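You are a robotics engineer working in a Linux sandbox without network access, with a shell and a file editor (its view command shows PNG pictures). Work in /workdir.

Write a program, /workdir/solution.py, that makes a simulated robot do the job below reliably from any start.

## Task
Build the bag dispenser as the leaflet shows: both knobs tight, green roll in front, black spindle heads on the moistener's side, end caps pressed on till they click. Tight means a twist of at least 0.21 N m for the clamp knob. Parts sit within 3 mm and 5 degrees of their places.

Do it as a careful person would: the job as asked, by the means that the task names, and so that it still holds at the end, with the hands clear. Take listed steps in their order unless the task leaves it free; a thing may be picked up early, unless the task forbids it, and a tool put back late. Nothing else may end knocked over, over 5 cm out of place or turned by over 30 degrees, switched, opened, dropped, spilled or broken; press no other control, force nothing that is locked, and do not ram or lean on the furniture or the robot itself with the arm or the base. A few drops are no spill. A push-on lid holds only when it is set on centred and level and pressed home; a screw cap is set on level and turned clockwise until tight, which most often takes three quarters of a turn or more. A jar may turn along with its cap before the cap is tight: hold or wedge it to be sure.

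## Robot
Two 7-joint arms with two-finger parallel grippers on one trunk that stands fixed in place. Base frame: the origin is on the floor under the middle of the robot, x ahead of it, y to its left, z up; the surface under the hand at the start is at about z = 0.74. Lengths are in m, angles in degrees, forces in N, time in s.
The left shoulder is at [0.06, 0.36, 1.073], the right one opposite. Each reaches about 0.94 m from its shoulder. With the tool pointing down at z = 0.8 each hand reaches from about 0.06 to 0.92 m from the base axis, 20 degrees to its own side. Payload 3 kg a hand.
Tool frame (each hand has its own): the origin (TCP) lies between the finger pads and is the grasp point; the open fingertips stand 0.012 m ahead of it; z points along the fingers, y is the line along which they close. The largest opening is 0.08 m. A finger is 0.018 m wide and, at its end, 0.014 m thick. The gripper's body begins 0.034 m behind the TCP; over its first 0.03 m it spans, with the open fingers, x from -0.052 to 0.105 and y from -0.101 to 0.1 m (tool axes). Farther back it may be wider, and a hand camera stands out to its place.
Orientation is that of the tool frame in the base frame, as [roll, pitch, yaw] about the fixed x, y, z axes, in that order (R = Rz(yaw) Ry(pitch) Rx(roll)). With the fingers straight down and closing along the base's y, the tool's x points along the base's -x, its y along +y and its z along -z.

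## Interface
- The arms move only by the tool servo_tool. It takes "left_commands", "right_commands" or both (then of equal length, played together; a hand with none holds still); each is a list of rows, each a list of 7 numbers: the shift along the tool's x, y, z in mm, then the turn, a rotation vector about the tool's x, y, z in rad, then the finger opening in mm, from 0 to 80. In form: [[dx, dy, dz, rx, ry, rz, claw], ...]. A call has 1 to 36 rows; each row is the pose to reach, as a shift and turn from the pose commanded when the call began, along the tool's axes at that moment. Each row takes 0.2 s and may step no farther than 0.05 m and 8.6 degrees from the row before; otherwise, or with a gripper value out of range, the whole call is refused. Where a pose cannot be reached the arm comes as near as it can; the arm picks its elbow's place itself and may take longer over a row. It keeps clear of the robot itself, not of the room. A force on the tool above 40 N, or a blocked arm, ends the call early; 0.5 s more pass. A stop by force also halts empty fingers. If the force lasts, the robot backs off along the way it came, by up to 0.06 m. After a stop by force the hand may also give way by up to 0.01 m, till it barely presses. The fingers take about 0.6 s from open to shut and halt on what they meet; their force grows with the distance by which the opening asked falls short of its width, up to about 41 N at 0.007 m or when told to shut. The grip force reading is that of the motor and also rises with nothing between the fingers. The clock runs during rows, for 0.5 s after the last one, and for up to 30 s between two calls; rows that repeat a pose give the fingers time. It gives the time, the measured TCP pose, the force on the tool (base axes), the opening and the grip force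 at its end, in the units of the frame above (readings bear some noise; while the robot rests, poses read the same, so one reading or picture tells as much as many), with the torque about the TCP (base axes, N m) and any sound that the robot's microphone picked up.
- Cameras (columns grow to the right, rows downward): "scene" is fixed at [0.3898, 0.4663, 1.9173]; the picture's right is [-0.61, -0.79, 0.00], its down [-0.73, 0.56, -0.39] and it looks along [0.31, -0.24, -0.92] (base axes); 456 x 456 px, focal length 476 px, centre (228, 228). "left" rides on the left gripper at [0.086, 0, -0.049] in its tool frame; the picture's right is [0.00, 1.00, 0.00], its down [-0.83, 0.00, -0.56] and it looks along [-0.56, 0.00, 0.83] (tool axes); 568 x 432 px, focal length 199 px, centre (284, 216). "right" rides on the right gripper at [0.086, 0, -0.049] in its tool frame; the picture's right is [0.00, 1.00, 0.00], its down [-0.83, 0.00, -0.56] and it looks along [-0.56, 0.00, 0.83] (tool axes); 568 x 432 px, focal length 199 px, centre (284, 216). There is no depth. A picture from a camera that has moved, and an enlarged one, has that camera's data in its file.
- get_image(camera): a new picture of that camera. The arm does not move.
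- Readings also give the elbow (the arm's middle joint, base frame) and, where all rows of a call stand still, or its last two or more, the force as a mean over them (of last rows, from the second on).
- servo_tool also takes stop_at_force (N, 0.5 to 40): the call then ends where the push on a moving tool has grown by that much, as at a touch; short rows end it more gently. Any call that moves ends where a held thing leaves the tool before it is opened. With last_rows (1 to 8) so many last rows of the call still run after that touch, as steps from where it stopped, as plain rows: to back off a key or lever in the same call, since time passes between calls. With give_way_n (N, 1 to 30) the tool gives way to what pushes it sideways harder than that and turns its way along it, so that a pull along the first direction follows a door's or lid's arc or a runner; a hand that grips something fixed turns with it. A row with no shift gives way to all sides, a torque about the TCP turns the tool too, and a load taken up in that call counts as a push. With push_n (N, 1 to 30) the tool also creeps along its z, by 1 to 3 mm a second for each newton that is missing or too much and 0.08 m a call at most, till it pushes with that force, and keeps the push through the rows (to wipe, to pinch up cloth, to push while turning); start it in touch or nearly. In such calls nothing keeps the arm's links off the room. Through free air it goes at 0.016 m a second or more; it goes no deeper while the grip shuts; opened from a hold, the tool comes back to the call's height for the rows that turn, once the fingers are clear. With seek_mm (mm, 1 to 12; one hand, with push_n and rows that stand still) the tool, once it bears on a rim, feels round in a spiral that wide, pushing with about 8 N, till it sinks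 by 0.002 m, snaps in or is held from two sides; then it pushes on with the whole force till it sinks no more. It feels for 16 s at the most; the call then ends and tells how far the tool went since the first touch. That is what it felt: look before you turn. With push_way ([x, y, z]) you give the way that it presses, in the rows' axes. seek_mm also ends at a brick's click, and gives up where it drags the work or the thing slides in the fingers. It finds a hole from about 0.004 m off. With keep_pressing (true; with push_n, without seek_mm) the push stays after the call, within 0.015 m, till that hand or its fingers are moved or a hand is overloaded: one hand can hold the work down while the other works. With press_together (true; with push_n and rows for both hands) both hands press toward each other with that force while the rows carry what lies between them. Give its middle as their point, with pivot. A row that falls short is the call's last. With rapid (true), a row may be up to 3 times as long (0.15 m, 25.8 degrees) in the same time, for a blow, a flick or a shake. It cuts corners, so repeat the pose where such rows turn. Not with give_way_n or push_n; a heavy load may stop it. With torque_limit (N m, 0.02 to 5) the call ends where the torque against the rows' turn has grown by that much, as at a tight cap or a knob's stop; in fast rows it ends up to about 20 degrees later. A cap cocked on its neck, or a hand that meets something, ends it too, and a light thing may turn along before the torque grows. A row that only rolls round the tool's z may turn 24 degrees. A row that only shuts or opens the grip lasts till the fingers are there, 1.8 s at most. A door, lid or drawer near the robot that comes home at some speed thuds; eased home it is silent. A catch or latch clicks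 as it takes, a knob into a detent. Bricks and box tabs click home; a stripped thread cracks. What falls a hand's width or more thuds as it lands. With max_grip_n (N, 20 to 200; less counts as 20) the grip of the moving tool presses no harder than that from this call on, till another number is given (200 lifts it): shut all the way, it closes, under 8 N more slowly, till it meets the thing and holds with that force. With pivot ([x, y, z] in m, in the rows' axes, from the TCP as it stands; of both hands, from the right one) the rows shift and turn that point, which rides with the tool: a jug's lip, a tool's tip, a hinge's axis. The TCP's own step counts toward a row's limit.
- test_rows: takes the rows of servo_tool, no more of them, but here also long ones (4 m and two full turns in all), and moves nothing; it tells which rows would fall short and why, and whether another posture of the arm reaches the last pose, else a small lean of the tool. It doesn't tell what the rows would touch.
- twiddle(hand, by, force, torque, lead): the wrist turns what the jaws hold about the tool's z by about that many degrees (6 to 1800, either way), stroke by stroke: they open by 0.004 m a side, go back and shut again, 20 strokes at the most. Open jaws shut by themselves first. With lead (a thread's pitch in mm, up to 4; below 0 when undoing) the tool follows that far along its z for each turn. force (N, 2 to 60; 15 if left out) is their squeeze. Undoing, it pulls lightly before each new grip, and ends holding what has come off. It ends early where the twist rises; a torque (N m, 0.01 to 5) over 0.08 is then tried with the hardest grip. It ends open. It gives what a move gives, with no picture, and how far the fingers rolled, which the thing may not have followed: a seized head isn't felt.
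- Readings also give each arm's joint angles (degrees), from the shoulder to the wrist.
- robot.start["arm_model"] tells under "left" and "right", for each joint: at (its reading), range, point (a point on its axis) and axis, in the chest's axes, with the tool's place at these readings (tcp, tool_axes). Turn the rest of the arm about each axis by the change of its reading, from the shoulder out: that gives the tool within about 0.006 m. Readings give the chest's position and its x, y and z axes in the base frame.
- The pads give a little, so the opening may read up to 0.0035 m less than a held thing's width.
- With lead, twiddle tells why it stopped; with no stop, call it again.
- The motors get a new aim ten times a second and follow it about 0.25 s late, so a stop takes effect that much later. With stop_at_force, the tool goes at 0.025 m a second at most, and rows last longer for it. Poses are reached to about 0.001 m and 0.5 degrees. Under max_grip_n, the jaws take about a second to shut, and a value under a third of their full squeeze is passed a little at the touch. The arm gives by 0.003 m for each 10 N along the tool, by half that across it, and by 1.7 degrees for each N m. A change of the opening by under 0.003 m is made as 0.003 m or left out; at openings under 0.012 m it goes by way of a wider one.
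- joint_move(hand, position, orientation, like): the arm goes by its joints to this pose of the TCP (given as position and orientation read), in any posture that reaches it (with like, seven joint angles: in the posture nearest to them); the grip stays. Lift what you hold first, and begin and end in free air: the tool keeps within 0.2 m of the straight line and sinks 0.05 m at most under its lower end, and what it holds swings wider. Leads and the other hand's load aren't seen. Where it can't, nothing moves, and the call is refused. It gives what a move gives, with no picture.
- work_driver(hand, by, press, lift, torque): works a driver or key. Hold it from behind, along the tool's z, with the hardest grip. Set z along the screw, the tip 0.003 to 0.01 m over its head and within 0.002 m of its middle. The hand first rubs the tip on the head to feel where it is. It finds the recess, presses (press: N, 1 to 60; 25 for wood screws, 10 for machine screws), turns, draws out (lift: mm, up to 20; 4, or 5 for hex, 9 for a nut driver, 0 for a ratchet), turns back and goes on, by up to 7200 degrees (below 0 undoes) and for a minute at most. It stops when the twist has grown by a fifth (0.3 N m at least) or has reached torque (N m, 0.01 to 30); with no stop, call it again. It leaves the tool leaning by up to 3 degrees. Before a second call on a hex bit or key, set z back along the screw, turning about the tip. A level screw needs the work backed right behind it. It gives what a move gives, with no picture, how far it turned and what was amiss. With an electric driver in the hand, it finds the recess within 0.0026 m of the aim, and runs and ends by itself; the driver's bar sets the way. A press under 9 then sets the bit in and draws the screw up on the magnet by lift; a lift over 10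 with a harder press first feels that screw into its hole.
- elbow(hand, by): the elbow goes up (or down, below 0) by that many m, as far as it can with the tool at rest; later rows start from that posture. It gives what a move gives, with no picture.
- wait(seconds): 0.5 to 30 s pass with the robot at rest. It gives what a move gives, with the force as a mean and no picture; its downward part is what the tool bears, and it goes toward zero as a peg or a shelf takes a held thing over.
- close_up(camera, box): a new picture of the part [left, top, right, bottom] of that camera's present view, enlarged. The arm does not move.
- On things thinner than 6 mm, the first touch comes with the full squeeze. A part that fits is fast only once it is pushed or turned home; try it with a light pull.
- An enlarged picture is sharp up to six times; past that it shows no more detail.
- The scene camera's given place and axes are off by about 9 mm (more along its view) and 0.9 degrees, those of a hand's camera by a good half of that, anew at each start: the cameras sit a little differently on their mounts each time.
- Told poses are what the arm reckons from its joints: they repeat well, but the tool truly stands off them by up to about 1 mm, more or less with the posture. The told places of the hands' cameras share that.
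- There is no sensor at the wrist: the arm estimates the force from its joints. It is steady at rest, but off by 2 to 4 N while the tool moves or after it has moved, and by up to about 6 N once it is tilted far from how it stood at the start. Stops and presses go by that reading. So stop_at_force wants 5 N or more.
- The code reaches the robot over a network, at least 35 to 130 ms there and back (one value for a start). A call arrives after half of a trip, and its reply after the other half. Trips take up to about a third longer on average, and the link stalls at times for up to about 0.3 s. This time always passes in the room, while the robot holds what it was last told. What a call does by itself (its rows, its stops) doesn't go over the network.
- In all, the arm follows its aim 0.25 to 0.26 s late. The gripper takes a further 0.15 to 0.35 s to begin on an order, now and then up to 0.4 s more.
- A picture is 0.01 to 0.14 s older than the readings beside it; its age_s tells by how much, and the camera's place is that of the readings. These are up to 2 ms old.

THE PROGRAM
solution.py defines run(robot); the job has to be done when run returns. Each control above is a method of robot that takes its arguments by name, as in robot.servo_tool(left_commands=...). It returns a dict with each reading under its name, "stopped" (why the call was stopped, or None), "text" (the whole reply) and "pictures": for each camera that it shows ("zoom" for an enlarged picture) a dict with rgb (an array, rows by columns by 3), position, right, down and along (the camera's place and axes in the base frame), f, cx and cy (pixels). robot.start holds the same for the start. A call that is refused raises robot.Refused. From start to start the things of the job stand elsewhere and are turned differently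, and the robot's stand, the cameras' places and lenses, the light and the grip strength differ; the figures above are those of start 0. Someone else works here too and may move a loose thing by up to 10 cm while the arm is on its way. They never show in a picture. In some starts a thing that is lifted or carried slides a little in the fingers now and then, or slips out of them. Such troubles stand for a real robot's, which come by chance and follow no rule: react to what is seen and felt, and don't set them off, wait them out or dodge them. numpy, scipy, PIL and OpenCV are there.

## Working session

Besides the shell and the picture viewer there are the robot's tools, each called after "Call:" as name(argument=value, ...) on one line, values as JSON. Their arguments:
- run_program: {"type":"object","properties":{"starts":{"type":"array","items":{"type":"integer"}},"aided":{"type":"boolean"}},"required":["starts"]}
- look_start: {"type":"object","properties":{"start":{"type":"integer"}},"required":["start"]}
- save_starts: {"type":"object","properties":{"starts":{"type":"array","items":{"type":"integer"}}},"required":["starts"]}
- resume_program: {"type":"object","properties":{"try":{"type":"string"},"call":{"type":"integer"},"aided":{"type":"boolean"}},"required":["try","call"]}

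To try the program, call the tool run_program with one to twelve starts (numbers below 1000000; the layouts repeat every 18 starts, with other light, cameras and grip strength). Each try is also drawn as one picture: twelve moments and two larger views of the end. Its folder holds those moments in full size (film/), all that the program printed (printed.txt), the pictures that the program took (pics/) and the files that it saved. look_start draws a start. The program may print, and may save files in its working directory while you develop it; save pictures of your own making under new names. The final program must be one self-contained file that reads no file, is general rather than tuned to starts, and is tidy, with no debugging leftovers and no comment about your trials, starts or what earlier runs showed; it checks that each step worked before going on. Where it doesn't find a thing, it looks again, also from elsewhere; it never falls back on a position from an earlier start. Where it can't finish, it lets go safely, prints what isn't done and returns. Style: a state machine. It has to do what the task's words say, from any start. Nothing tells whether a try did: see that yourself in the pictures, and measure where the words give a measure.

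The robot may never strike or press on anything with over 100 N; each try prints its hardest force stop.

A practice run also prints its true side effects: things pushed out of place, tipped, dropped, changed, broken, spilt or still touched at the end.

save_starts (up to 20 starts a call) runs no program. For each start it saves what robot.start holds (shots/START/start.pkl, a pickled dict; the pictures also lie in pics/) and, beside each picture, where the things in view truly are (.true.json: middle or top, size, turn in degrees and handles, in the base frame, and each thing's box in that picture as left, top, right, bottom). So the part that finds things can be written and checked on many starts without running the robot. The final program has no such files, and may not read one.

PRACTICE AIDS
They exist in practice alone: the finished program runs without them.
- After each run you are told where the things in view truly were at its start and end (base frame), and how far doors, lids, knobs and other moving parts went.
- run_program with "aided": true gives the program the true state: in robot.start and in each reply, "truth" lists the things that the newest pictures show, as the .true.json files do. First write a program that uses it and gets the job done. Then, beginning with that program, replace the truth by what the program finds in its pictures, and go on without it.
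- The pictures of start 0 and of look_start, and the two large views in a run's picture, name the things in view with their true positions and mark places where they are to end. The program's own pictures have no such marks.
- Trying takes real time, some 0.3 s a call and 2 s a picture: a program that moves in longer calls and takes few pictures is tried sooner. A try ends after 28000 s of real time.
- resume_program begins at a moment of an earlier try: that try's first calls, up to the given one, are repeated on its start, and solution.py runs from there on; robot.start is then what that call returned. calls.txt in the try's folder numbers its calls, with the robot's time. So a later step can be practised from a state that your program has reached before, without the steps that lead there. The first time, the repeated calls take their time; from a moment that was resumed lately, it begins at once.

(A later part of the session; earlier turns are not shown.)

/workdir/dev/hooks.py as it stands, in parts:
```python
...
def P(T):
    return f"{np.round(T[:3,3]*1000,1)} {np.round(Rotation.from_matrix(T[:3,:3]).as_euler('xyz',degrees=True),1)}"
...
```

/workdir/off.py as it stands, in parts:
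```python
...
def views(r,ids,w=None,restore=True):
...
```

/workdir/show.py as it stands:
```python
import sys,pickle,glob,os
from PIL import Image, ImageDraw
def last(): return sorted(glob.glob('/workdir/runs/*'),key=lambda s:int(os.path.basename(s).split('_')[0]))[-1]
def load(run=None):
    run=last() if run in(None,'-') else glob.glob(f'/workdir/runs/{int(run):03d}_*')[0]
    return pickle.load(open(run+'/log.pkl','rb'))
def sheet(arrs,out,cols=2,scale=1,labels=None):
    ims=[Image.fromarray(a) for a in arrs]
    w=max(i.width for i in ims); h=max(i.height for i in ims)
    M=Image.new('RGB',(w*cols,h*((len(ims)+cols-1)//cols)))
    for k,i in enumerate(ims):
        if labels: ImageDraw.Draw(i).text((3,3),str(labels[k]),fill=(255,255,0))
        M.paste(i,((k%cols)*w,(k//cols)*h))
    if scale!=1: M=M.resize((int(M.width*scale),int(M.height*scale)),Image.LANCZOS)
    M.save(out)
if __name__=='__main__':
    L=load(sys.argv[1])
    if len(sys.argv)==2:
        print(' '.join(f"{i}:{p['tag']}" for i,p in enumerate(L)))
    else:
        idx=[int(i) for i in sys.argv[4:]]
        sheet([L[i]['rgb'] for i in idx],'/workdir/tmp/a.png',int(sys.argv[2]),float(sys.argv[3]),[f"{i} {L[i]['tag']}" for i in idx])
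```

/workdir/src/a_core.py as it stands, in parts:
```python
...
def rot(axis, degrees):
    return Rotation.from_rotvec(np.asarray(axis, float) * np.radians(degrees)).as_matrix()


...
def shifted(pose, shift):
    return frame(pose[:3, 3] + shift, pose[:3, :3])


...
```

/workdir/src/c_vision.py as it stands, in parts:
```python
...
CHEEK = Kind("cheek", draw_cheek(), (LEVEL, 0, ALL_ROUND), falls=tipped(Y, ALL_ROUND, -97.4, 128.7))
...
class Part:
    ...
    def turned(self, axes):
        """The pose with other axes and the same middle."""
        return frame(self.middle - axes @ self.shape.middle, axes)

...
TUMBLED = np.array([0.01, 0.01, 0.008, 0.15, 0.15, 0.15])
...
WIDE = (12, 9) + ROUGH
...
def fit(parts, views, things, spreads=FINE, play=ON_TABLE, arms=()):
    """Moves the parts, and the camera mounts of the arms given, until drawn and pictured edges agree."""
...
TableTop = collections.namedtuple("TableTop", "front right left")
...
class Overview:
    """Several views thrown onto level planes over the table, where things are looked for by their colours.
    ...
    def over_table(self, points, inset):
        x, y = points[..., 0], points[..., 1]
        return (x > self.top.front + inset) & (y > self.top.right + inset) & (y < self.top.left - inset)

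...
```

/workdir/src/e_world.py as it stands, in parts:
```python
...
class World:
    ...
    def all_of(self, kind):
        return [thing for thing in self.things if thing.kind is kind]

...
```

View /workdir/tmp/a.png

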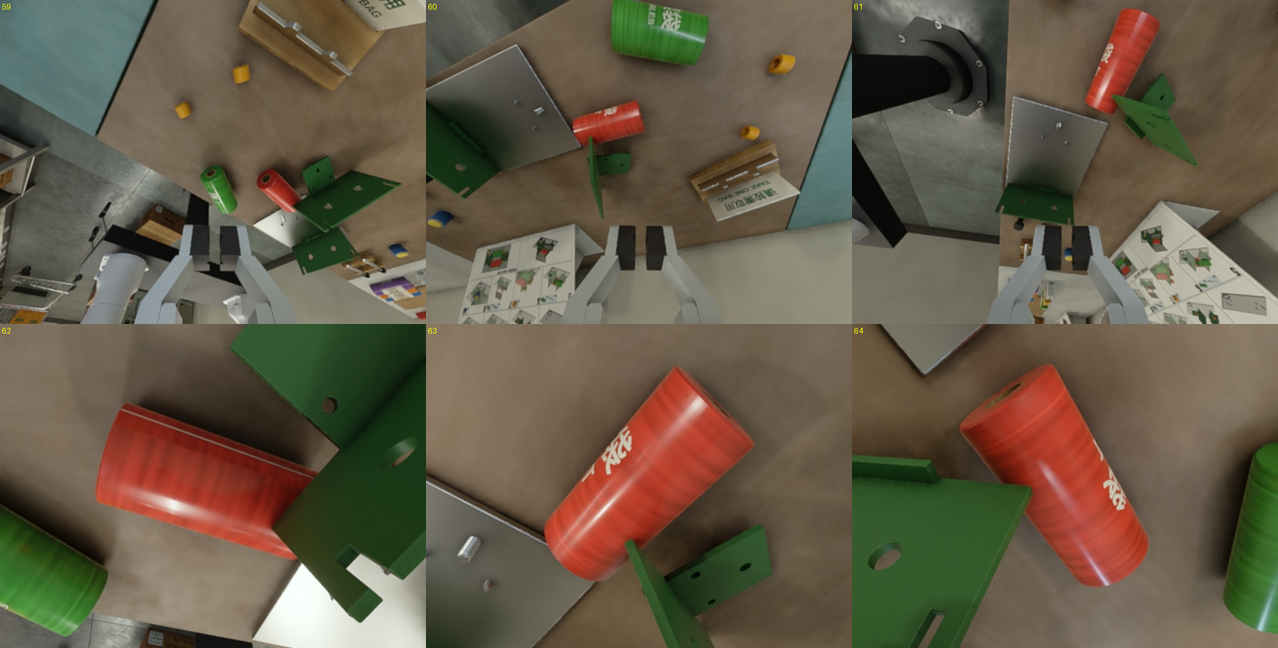

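```bash
cd /workdir && sed -n '/^class Overview/,$p' src/c_vision.py; grep -n "^CHEEK = " -A4 src/b_shape.py; sed -n '/^class Part/,/^def edge_readings\|^def nearest/p' src/c_vision.py | head -60
```

```text
class Overview:
    """Several views thrown onto level planes over the table, where things are looked for by their colours.

    Once things are known, it does not count where one of them, or the floor, shows in the colour looked for.
    """

    def __init__(self, views, top=None, known=()):
        self.views, self.known = views, known
        self.grid = np.stack(np.meshgrid(*(np.arange(a, b, CELL) for a, b in zip(*AREA)), indexing="ij"), axis=-1)
        self.evidence, self.fresh = functools.cache(self.evidence), functools.cache(self.fresh)
        self.top = top or self.table_top()

    def fresh(self, view, colour):
        colours = PLAIN if colour in PLAIN else {colour}
        return view.masks[colour] & ~view.covered_by([thing for thing in self.known if colours & set(thing.shape.colours)])

    def evidence(self, colour, level):
        """For each cell at a level, the share of the views in which it has a colour."""
        points = np.insert(self.grid.reshape(-1, 2), 2, TABLE + level * CELL, axis=1)
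        votes, looks = np.zeros((2, len(points)), np.float32)
        for view in self.views:
            pixels, local, seen = view.project(points)
            weights = pick(view.past_hand, pixels[seen]) * 0.09 / (local[seen] ** 2).sum(1)
            if self.known and colour in PLAIN:
                eye = view.camera[:3, 3]
                weights *= self.over_table(eye + (points[seen] - eye) * (eye[2] - TABLE) / (eye[2] - points[0, 2]), 0.005)
            votes[seen] += weights * pick(self.fresh(view, colour), pixels[seen])
            looks[seen] += weights
        return (votes / (looks + 0.1)).reshape(self.grid.shape[:2])

    def over_table(self, points, inset):
        x, y = points[..., 0], points[..., 1]
        return (x > self.top.front + inset) & (y > self.top.right + inset) & (y < self.top.left - inset)

    def table_top(self):
        xs, ys = self.grid[:, 0, 0], self.grid[0, :, 1]
        cover = self.evidence("table", 0)[:, np.abs(ys) < 0.3].mean(1)
        front = xs[np.argmax(cover > 0.6 * cover.max())]
        sides = ys[self.evidence("table", 0)[xs > front].mean(0) > 0.3]
        return TableTop(front, sides.min(), sides.max())

    def stencils(self, shape, rest):
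        """Slices through a shape: each asks for its colour inside, and for none of it just outside."""
        span = int(np.linalg.norm(apply(rest, shape.cloud)[:, :2], axis=1).max() / CELL) + 5
        cells = np.mgrid[-span:span + 1, -span:span + 1].reshape(2, -1).T * CELL
        for colour in shape.colours:
            heights = np.concatenate([apply(rest, solid.cloud())[:, 2] for solid in shape.solids if solid.colour == colour])
            levels = [0.68] if colour == "plain" else [0.04, 0.45, 0.85] if np.ptp(heights) > 0.025 else [0.5]
            beside = np.inf
            for height in heights.min() + np.ptp(heights) * np.array(levels):
                away = shape.distance(apply(inv(rest), np.insert(cells, 2, height, axis=1)), colour)
                beside = np.minimum(beside, away)
                inside, outside = away < 1.5 * MM, (beside > 3 * MM) & (beside < 12 * MM)
                stencil = (inside / inside.sum() - 0.6 * outside / outside.sum()) / len(levels) / len(shape.colours)
                yield self.evidence(colour, round(height / CELL)), stencil.reshape(2 * span + 1, -1).astype(np.float32)

    def peaks(self, shape, rest, yaws, count, allowed):
        stencils = list(self.stencils(shape, rest))
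        size = len(stencils[0][1])
        best, best_yaw = np.zeros((2, *self.grid.shape[:2]), np.float32)
        for yaw in yaws:
            turn = cv2.getRotationMatrix2D((size // 2, size // 2), yaw, 1)
            score = sum(cv2.filter2D(evidence, -1, cv2.warpAffine(stencil, turn, (size, size)), borderType=cv2.BORDER_REPLICATE)
                        for evidence, stencil in stencils)
            best_yaw[score > best], best = yaw, np.maximum(best, score)
        best[~allowed] = 0
        for _ in range(count):
            cell = np.unravel_index(best.argmax(), best.shape)
            if best[cell] > 0.1:
                yield best[cell], flat(*self.grid[cell], best_yaw[cell]) @ rest
            best[np.linalg.norm(self.grid - self.grid[cell], axis=2) < max(0.025, min(0.05, shape.radius / 2))] = 0

    def bears(self, part, things):
        """Whether a part is over the table and rests on something."""
        gaps = [clearance(part.shape, part.pose, thing.shape, thing.pose) for thing in things]
        return self.over_table(part.middle, 0.0) and -0.005 < min([part.shape.height(part.pose)] + gaps) < 0.004

    def find(self, kind, count, things, hints=(), lift=None):
        """The likeliest parts of a kind that stand clear of the things already known.

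        With a lift, they may have fallen in any way, onto something of about that height. Hints are poses to try too.
        """
        allowed = self.over_table(self.grid - (0.1, 0), 0.2) if kind is LEAFLET else self.over_table(self.grid, 0.0)
        if not lift:
            allowed &= footprints([thing for thing in things if lift is None or thing.kind not in (BASE, REST)])[:len(allowed)] > 0
        rests = kind.rests if lift is None else [(shifted(rest, lift * Z), yaws) for rest, yaws in kind.rests + kind.falls]
        peaks = [peak for rest, yaws in rests for peak in self.peaks(kind.shape, rest, yaws, count + 4, allowed)]
        peaks = sorted(peaks, key=lambda peak: -peak[0])[:4 * count + 6]
        if kind in (BASE, FULL_BLOCK):
            peaks += [(0.9 * score, pose @ drawn(0, 0, 0, 180)) for score, pose in peaks]
        guesses = [(score, Part(kind, pose)) for score, pose in peaks + [(peaks[0][0] if peaks else 1, hint) for hint in hints]]
        for _, guess in guesses:
            fit([guess], self.views, things, ROUGH, ON_TABLE if lift is None else TUMBLED)
        if globals().get('SHOW'): print(kind.name[-5:], [(round(float(s), 2), round(float(g.support), 2)) for s, g in sorted(guesses, key=lambda o: -o[0] * o[1].support)[:count + 1]], end=' ')  # DEV
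        found = []
        for _, guess in sorted(guesses, key=lambda option: -option[0] * option[1].support):
            if (guess.support > 0.15 and (lift is None or self.bears(guess, things))
                    and not any(guess.overlaps(thing) for thing in things + found)):
                found.append(guess)
        return found[:count]
class Part:
    def __init__(self, kind, pose):
        self.kind, self.shape, self.pose = kind, kind.shape, pose
        self.holder = None
        self.riders = []
        self.support = 0.0
        self.doubted = self.fast = False

    @property
    def middle(self):
        return apply(self.pose, self.shape.middle)

    def move_to(self, pose):
        """Takes along the parts that sit on this one."""
        for rider in self.riders:
            rider.pose = pose @ inv(self.pose) @ rider.pose
        self.pose = pose

    def hides(self, points, eye):
        back = inv(self.pose)
        return self.shape.hides(apply(back, points), apply(back, eye), -0.75 * MM)

    def overlaps(self, other):
        if {self.kind, other.kind} in ({REST, SPINDLE}, {BLOCK, NOTICE}, {BLOCK, TONGUE}):
            return False
        return (np.linalg.norm(self.middle - other.middle) < 0.008
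                or clearance(self.shape, self.pose, other.shape, other.pose) < -2 * MM)

    def turned(self, axes):
        """The pose with other axes and the same middle."""
        return frame(self.middle - axes @ self.shape.middle, axes)

    def lying(self, rest, turn=0.0):
        """The pose in a rest on the table that is most like the present one, or turned from that."""
        change = self.pose[:3, :3] @ rest[:3, :3].T
        pose = self.turned(rot(Z, heading(change[:2, 0] + (change[1, 1], -change[0, 1])) + turn) @ rest[:3, :3])
        return shifted(pose, (TABLE + rest[2, 3] - pose[2, 3]) * Z)


# ---------------------------------------------------------------- pictures

OPPONENT = np.array([[0.577, 0.577, 0.577], [1.06, -1.06, 0], [0.61, 0.61, -1.22]], np.float32)
PLAIN = {"grey", "black", "plain"}
SHEENS = {"wood": ("table", 0.7), "green": ("grey", 0.5), "black": ("grey", 0.6)}
CELL = 0.004
AREA = ((0.46, -0.56), (1.12, 0.76))


class View:
    """One picture of a hand camera, with the pose of the tool that took it."""

    def __init__(self, arm, picture):
        self.arm, self.tool, self.hand = arm, arm.pose, draw_hand(round(arm.opening / MM), False)
        self.focal, self.centre = picture["f"], np.array([picture["cx"], picture["cy"]]) - 0.5
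        self.rgb = np.asarray(picture["rgb"])

    @property
    def camera(self):
        return self.tool @ self.arm.mount
```

```bash
cd /workdir && cat > e4.py <<'EOF'
from off import *
import time
w,vs=views('71.170',range(68,76))
cs=w.all_of(CHEEK);print([(t.kind.name) for t in w.things])
top=TableTop(.552,-.5,.65);ov=Overview(vs,top,list(w.things));kind=CHEEK
allowed=ov.over_table(ov.grid,0.0)
for lift in (0.0,0.02,0.05):
    t=time.time()
    rests=[(shifted(rest,lift*Z),yaws) for rest,yaws in kind.rests+kind.falls]
    peaks=sorted([p for rest,yaws in rests for p in ov.peaks(kind.shape,rest,yaws,6,allowed)],key=lambda p:-p[0])[:5]
    print('lift',lift,round(time.time()-t,1))
    for s,pose in peaks:
        p=Part(kind,pose);res=[]
        for ax,a in ((X,0),(X,14),(X,-14),(Y,14),(Y,-14)):
            p.pose=pose;p.pose=p.turned(pose[:3,:3]@rot(ax,a));fit([p],vs,w.things,WIDE,TUMBLED);res.append((round(p.support,2),p.pose))
        b=max(res,key=lambda r:r[0]);print('  ',round(s,2),P(pose),[float(r[0]) for r in res],P(b[1]))
    print(round(time.time()-t,1))
EOF
python3 e4.py; grep -n "CHEEK = \|^NOTICE = \|^TONGUE = \|^SPINDLE = \|^RED_ROLL\|^KNOB = \|^CAP = \|^MOISTENER = " -A2 src/*.py | cut -d: -f3- | cut -c1-200
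```

```text
['leaflet', 'base', 'cheek', 'plate block', 'notice plate', 'tongue bar', 'green roll', 'moistener', 'knob', 'knob', 'end cap', 'spindle rest', 'spindle', 'spindle', 'red roll', 'end cap']
lift 0.0 2.6
   0.54 [808. 192. 740.] [ 0.  0. 66.] [0.13, 0.67, 0.14, 0.67, 0.1] [786.8 193.8 765.3] [17.9 12.3 63.7]
   0.51 [788. 188. 754.] [180.  -82.6  60. ] [0.11, 0.1, 0.11, 0.09, 0.13] [785.2 182.9 763.8] [-169.5  -69.9   48.9]
   0.5 [764. 232. 754.] [180.  -82.6 -18. ] [0.05, 0.07, 0.05, 0.05, 0.06] [762.5 228.6 746.4] [-159.1  -83.4  -22.1]
   0.47 [836. 168. 754.] [180.  -82.6  72. ] [0.1, 0.09, 0.1, 0.07, 0.11] [834.  163.3 763.7] [-157.2  -75.5   48.5]
   0.37 [772. 228. 740.] [  0.   0. -12.] [0.06, 0.06, 0.06, 0.06, 0.06] [766.8 228.5 739.5] [ 1.7 -0.  -7.8]
14.0
lift 0.02 3.4
   0.52 [796. 204. 760.] [ 0.  0. 66.] [0.67, 0.67, 0.17, 0.67, 0.2] [786.8 193.8 765.3] [17.9 12.2 63.7]
   0.51 [764. 208. 774.] [180.  -82.6  60. ] [0.13, 0.13, 0.13, 0.1, 0.16] [753.6 208.7 788.1] [179.8 -73.1  59.7]
   0.46 [808. 184. 774.] [180.  -82.6  72. ] [0.1, 0.09, 0.12, 0.09, 0.12] [795.  181.8 778.3] [160.7 -72.7  80.1]
   0.42 [748. 256. 774.] [180.  -82.6 -36. ] [0.06, 0.06, 0.07, 0.06, 0.08] [740.8 260.4 790.3] [-177.4  -71.1  -42.7]
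   0.36 [756. 236. 760.] [ 0.  0. -6.] [0.09, 0.06, 0.1, 0.07, 0.07] [751.3 226.8 759.2] [-15.3   1.9  -9.6]
15.5
lift 0.05 2.3
   0.44 [748. 224. 804.] [180.  -82.6  60. ] [0.11, 0.08, 0.09, 0.08, 0.11] [751.3 213.8 800.4] [-175.3  -76.3   54.7]
   0.4 [772. 212. 790.] [ 0.  0. 66.] [0.11, 0.15, 0.11, 0.11, 0.1] [759.  207.7 790.4] [13.5 10.7 63.3]
   0.39 [784. 124. 804.] [180.  -82.6  60. ] [0.08, 0.07, 0.1, 0.07, 0.07] [773.1 140.6 800.2] [-173.3  -82.4   38.2]
   0.33 [732. 272. 804.] [180.  -82.6 -18. ] [0.09, 0.1, 0.07, 0.07, 0.08] [726.6 267.1 808.4] [-149.3  -71.1  -35.1]
   0.32 [788. 164. 790.] [ 0.  0. 24.] [0.14, 0.12, 0.13, 0.13, 0.15] [789.2 168.9 780.5] [ 1.7 -1.9 29.9]
11.2
CHEEK = Kind("cheek", draw_cheek(), (LEVEL, 0, ALL_ROUND), falls=tipped(Y, ALL_ROUND, -97.4, 128.7))
KNOB = Kind("knob", draw_knob(), (LEVEL, 0, NO_TURN), falls=tipped(Y, CLOCK, 72.5, 90) + tipped(Y, NO_TURN, 180))
SPINDLE = Kind("spindle", draw_spindle(), (rot(Y, 2.3), 0, ALL_ROUND), (LEVEL, 14.3, ALL_ROUND), falls=tipped(Y, ALL_ROUND, 14, -12))
RED_ROLL = Kind("red roll", draw_roll("red"), (LEVEL, 0, HALF_ROUND), falls=tipped(Y, NO_TURN, 90))
src/c_vision.py-25-GREEN_ROLL = Kind("green roll", draw_roll("green"), (LEVEL, 0, HALF_ROUND), falls=tipped(Y, NO_TURN, 90))
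CAP = Kind("end cap", draw_cap(), (LEVEL, -0.4, CLOCK), falls=tipped(Y, NO_TURN, 90, -90))
TONGUE = Kind("tongue bar", draw_tongue(), (LEVEL, 0, HALF_ROUND), falls=PLATE_FALLS)
NOTICE = Kind("notice plate", draw_plate([(78, 75)], 5), (LEVEL, 0, HALF_ROUND), falls=PLATE_FALLS)
MOISTENER = Kind("moistener", draw_moistener(), (LEVEL, 0, NO_TURN), falls=tipped(Y, CLOCK, 90) + tipped(Y, NO_TURN, 180))
]))
src/c_vision.py-31-FULL_REST = Kind("spindle rest", draw_rest(True), (LEVEL, 0, ALL_ROUND))
```

```bash
cd /workdir && ls && wc -l src/*.py
```

```text
build.py
c1.py
c2.py
cp.py
cs.py
dev
devlib.py
e1.py
e2.py
e3.py
e4.py
ed.py
exp1.py
exp2.py
exp3.py
exp4.py
exp5.py
fin.sh
g1.py
g2.py
g3.py
geomfit.py
hs.py
kc.py
kin.py
kin2.py
kin3.py
kin4.py
kt.py
lg.sh
mont.py
moved.py
off.py
old
pics
pl.py
pz.py
res.sh
runs
shots
show.py
sk.py
sk2.py
solution.py
src
st.py
start0
sup.py
sw.py
t1.py
t10.py
t11.py
t12.py
t13.py
t14.py
t15.py
t16.py
t17.py
t2.py
t20.py
t21.py
t22.py
t23.py
t24.py
t3.py
t4.py
t5.py
t6.py
t7.py
t8.py
t9.py
tg.py
tmp
vw.py
zb.py
    95 src/a_core.py
   322 src/b_shape.py
   418 src/c_vision.py
   183 src/d_arm.py
   314 src/e_world.py
   377 src/f_handling.py
   190 src/g_base.py
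   373 src/h_build.py
   162 src/i_job.py
  2434 total
```

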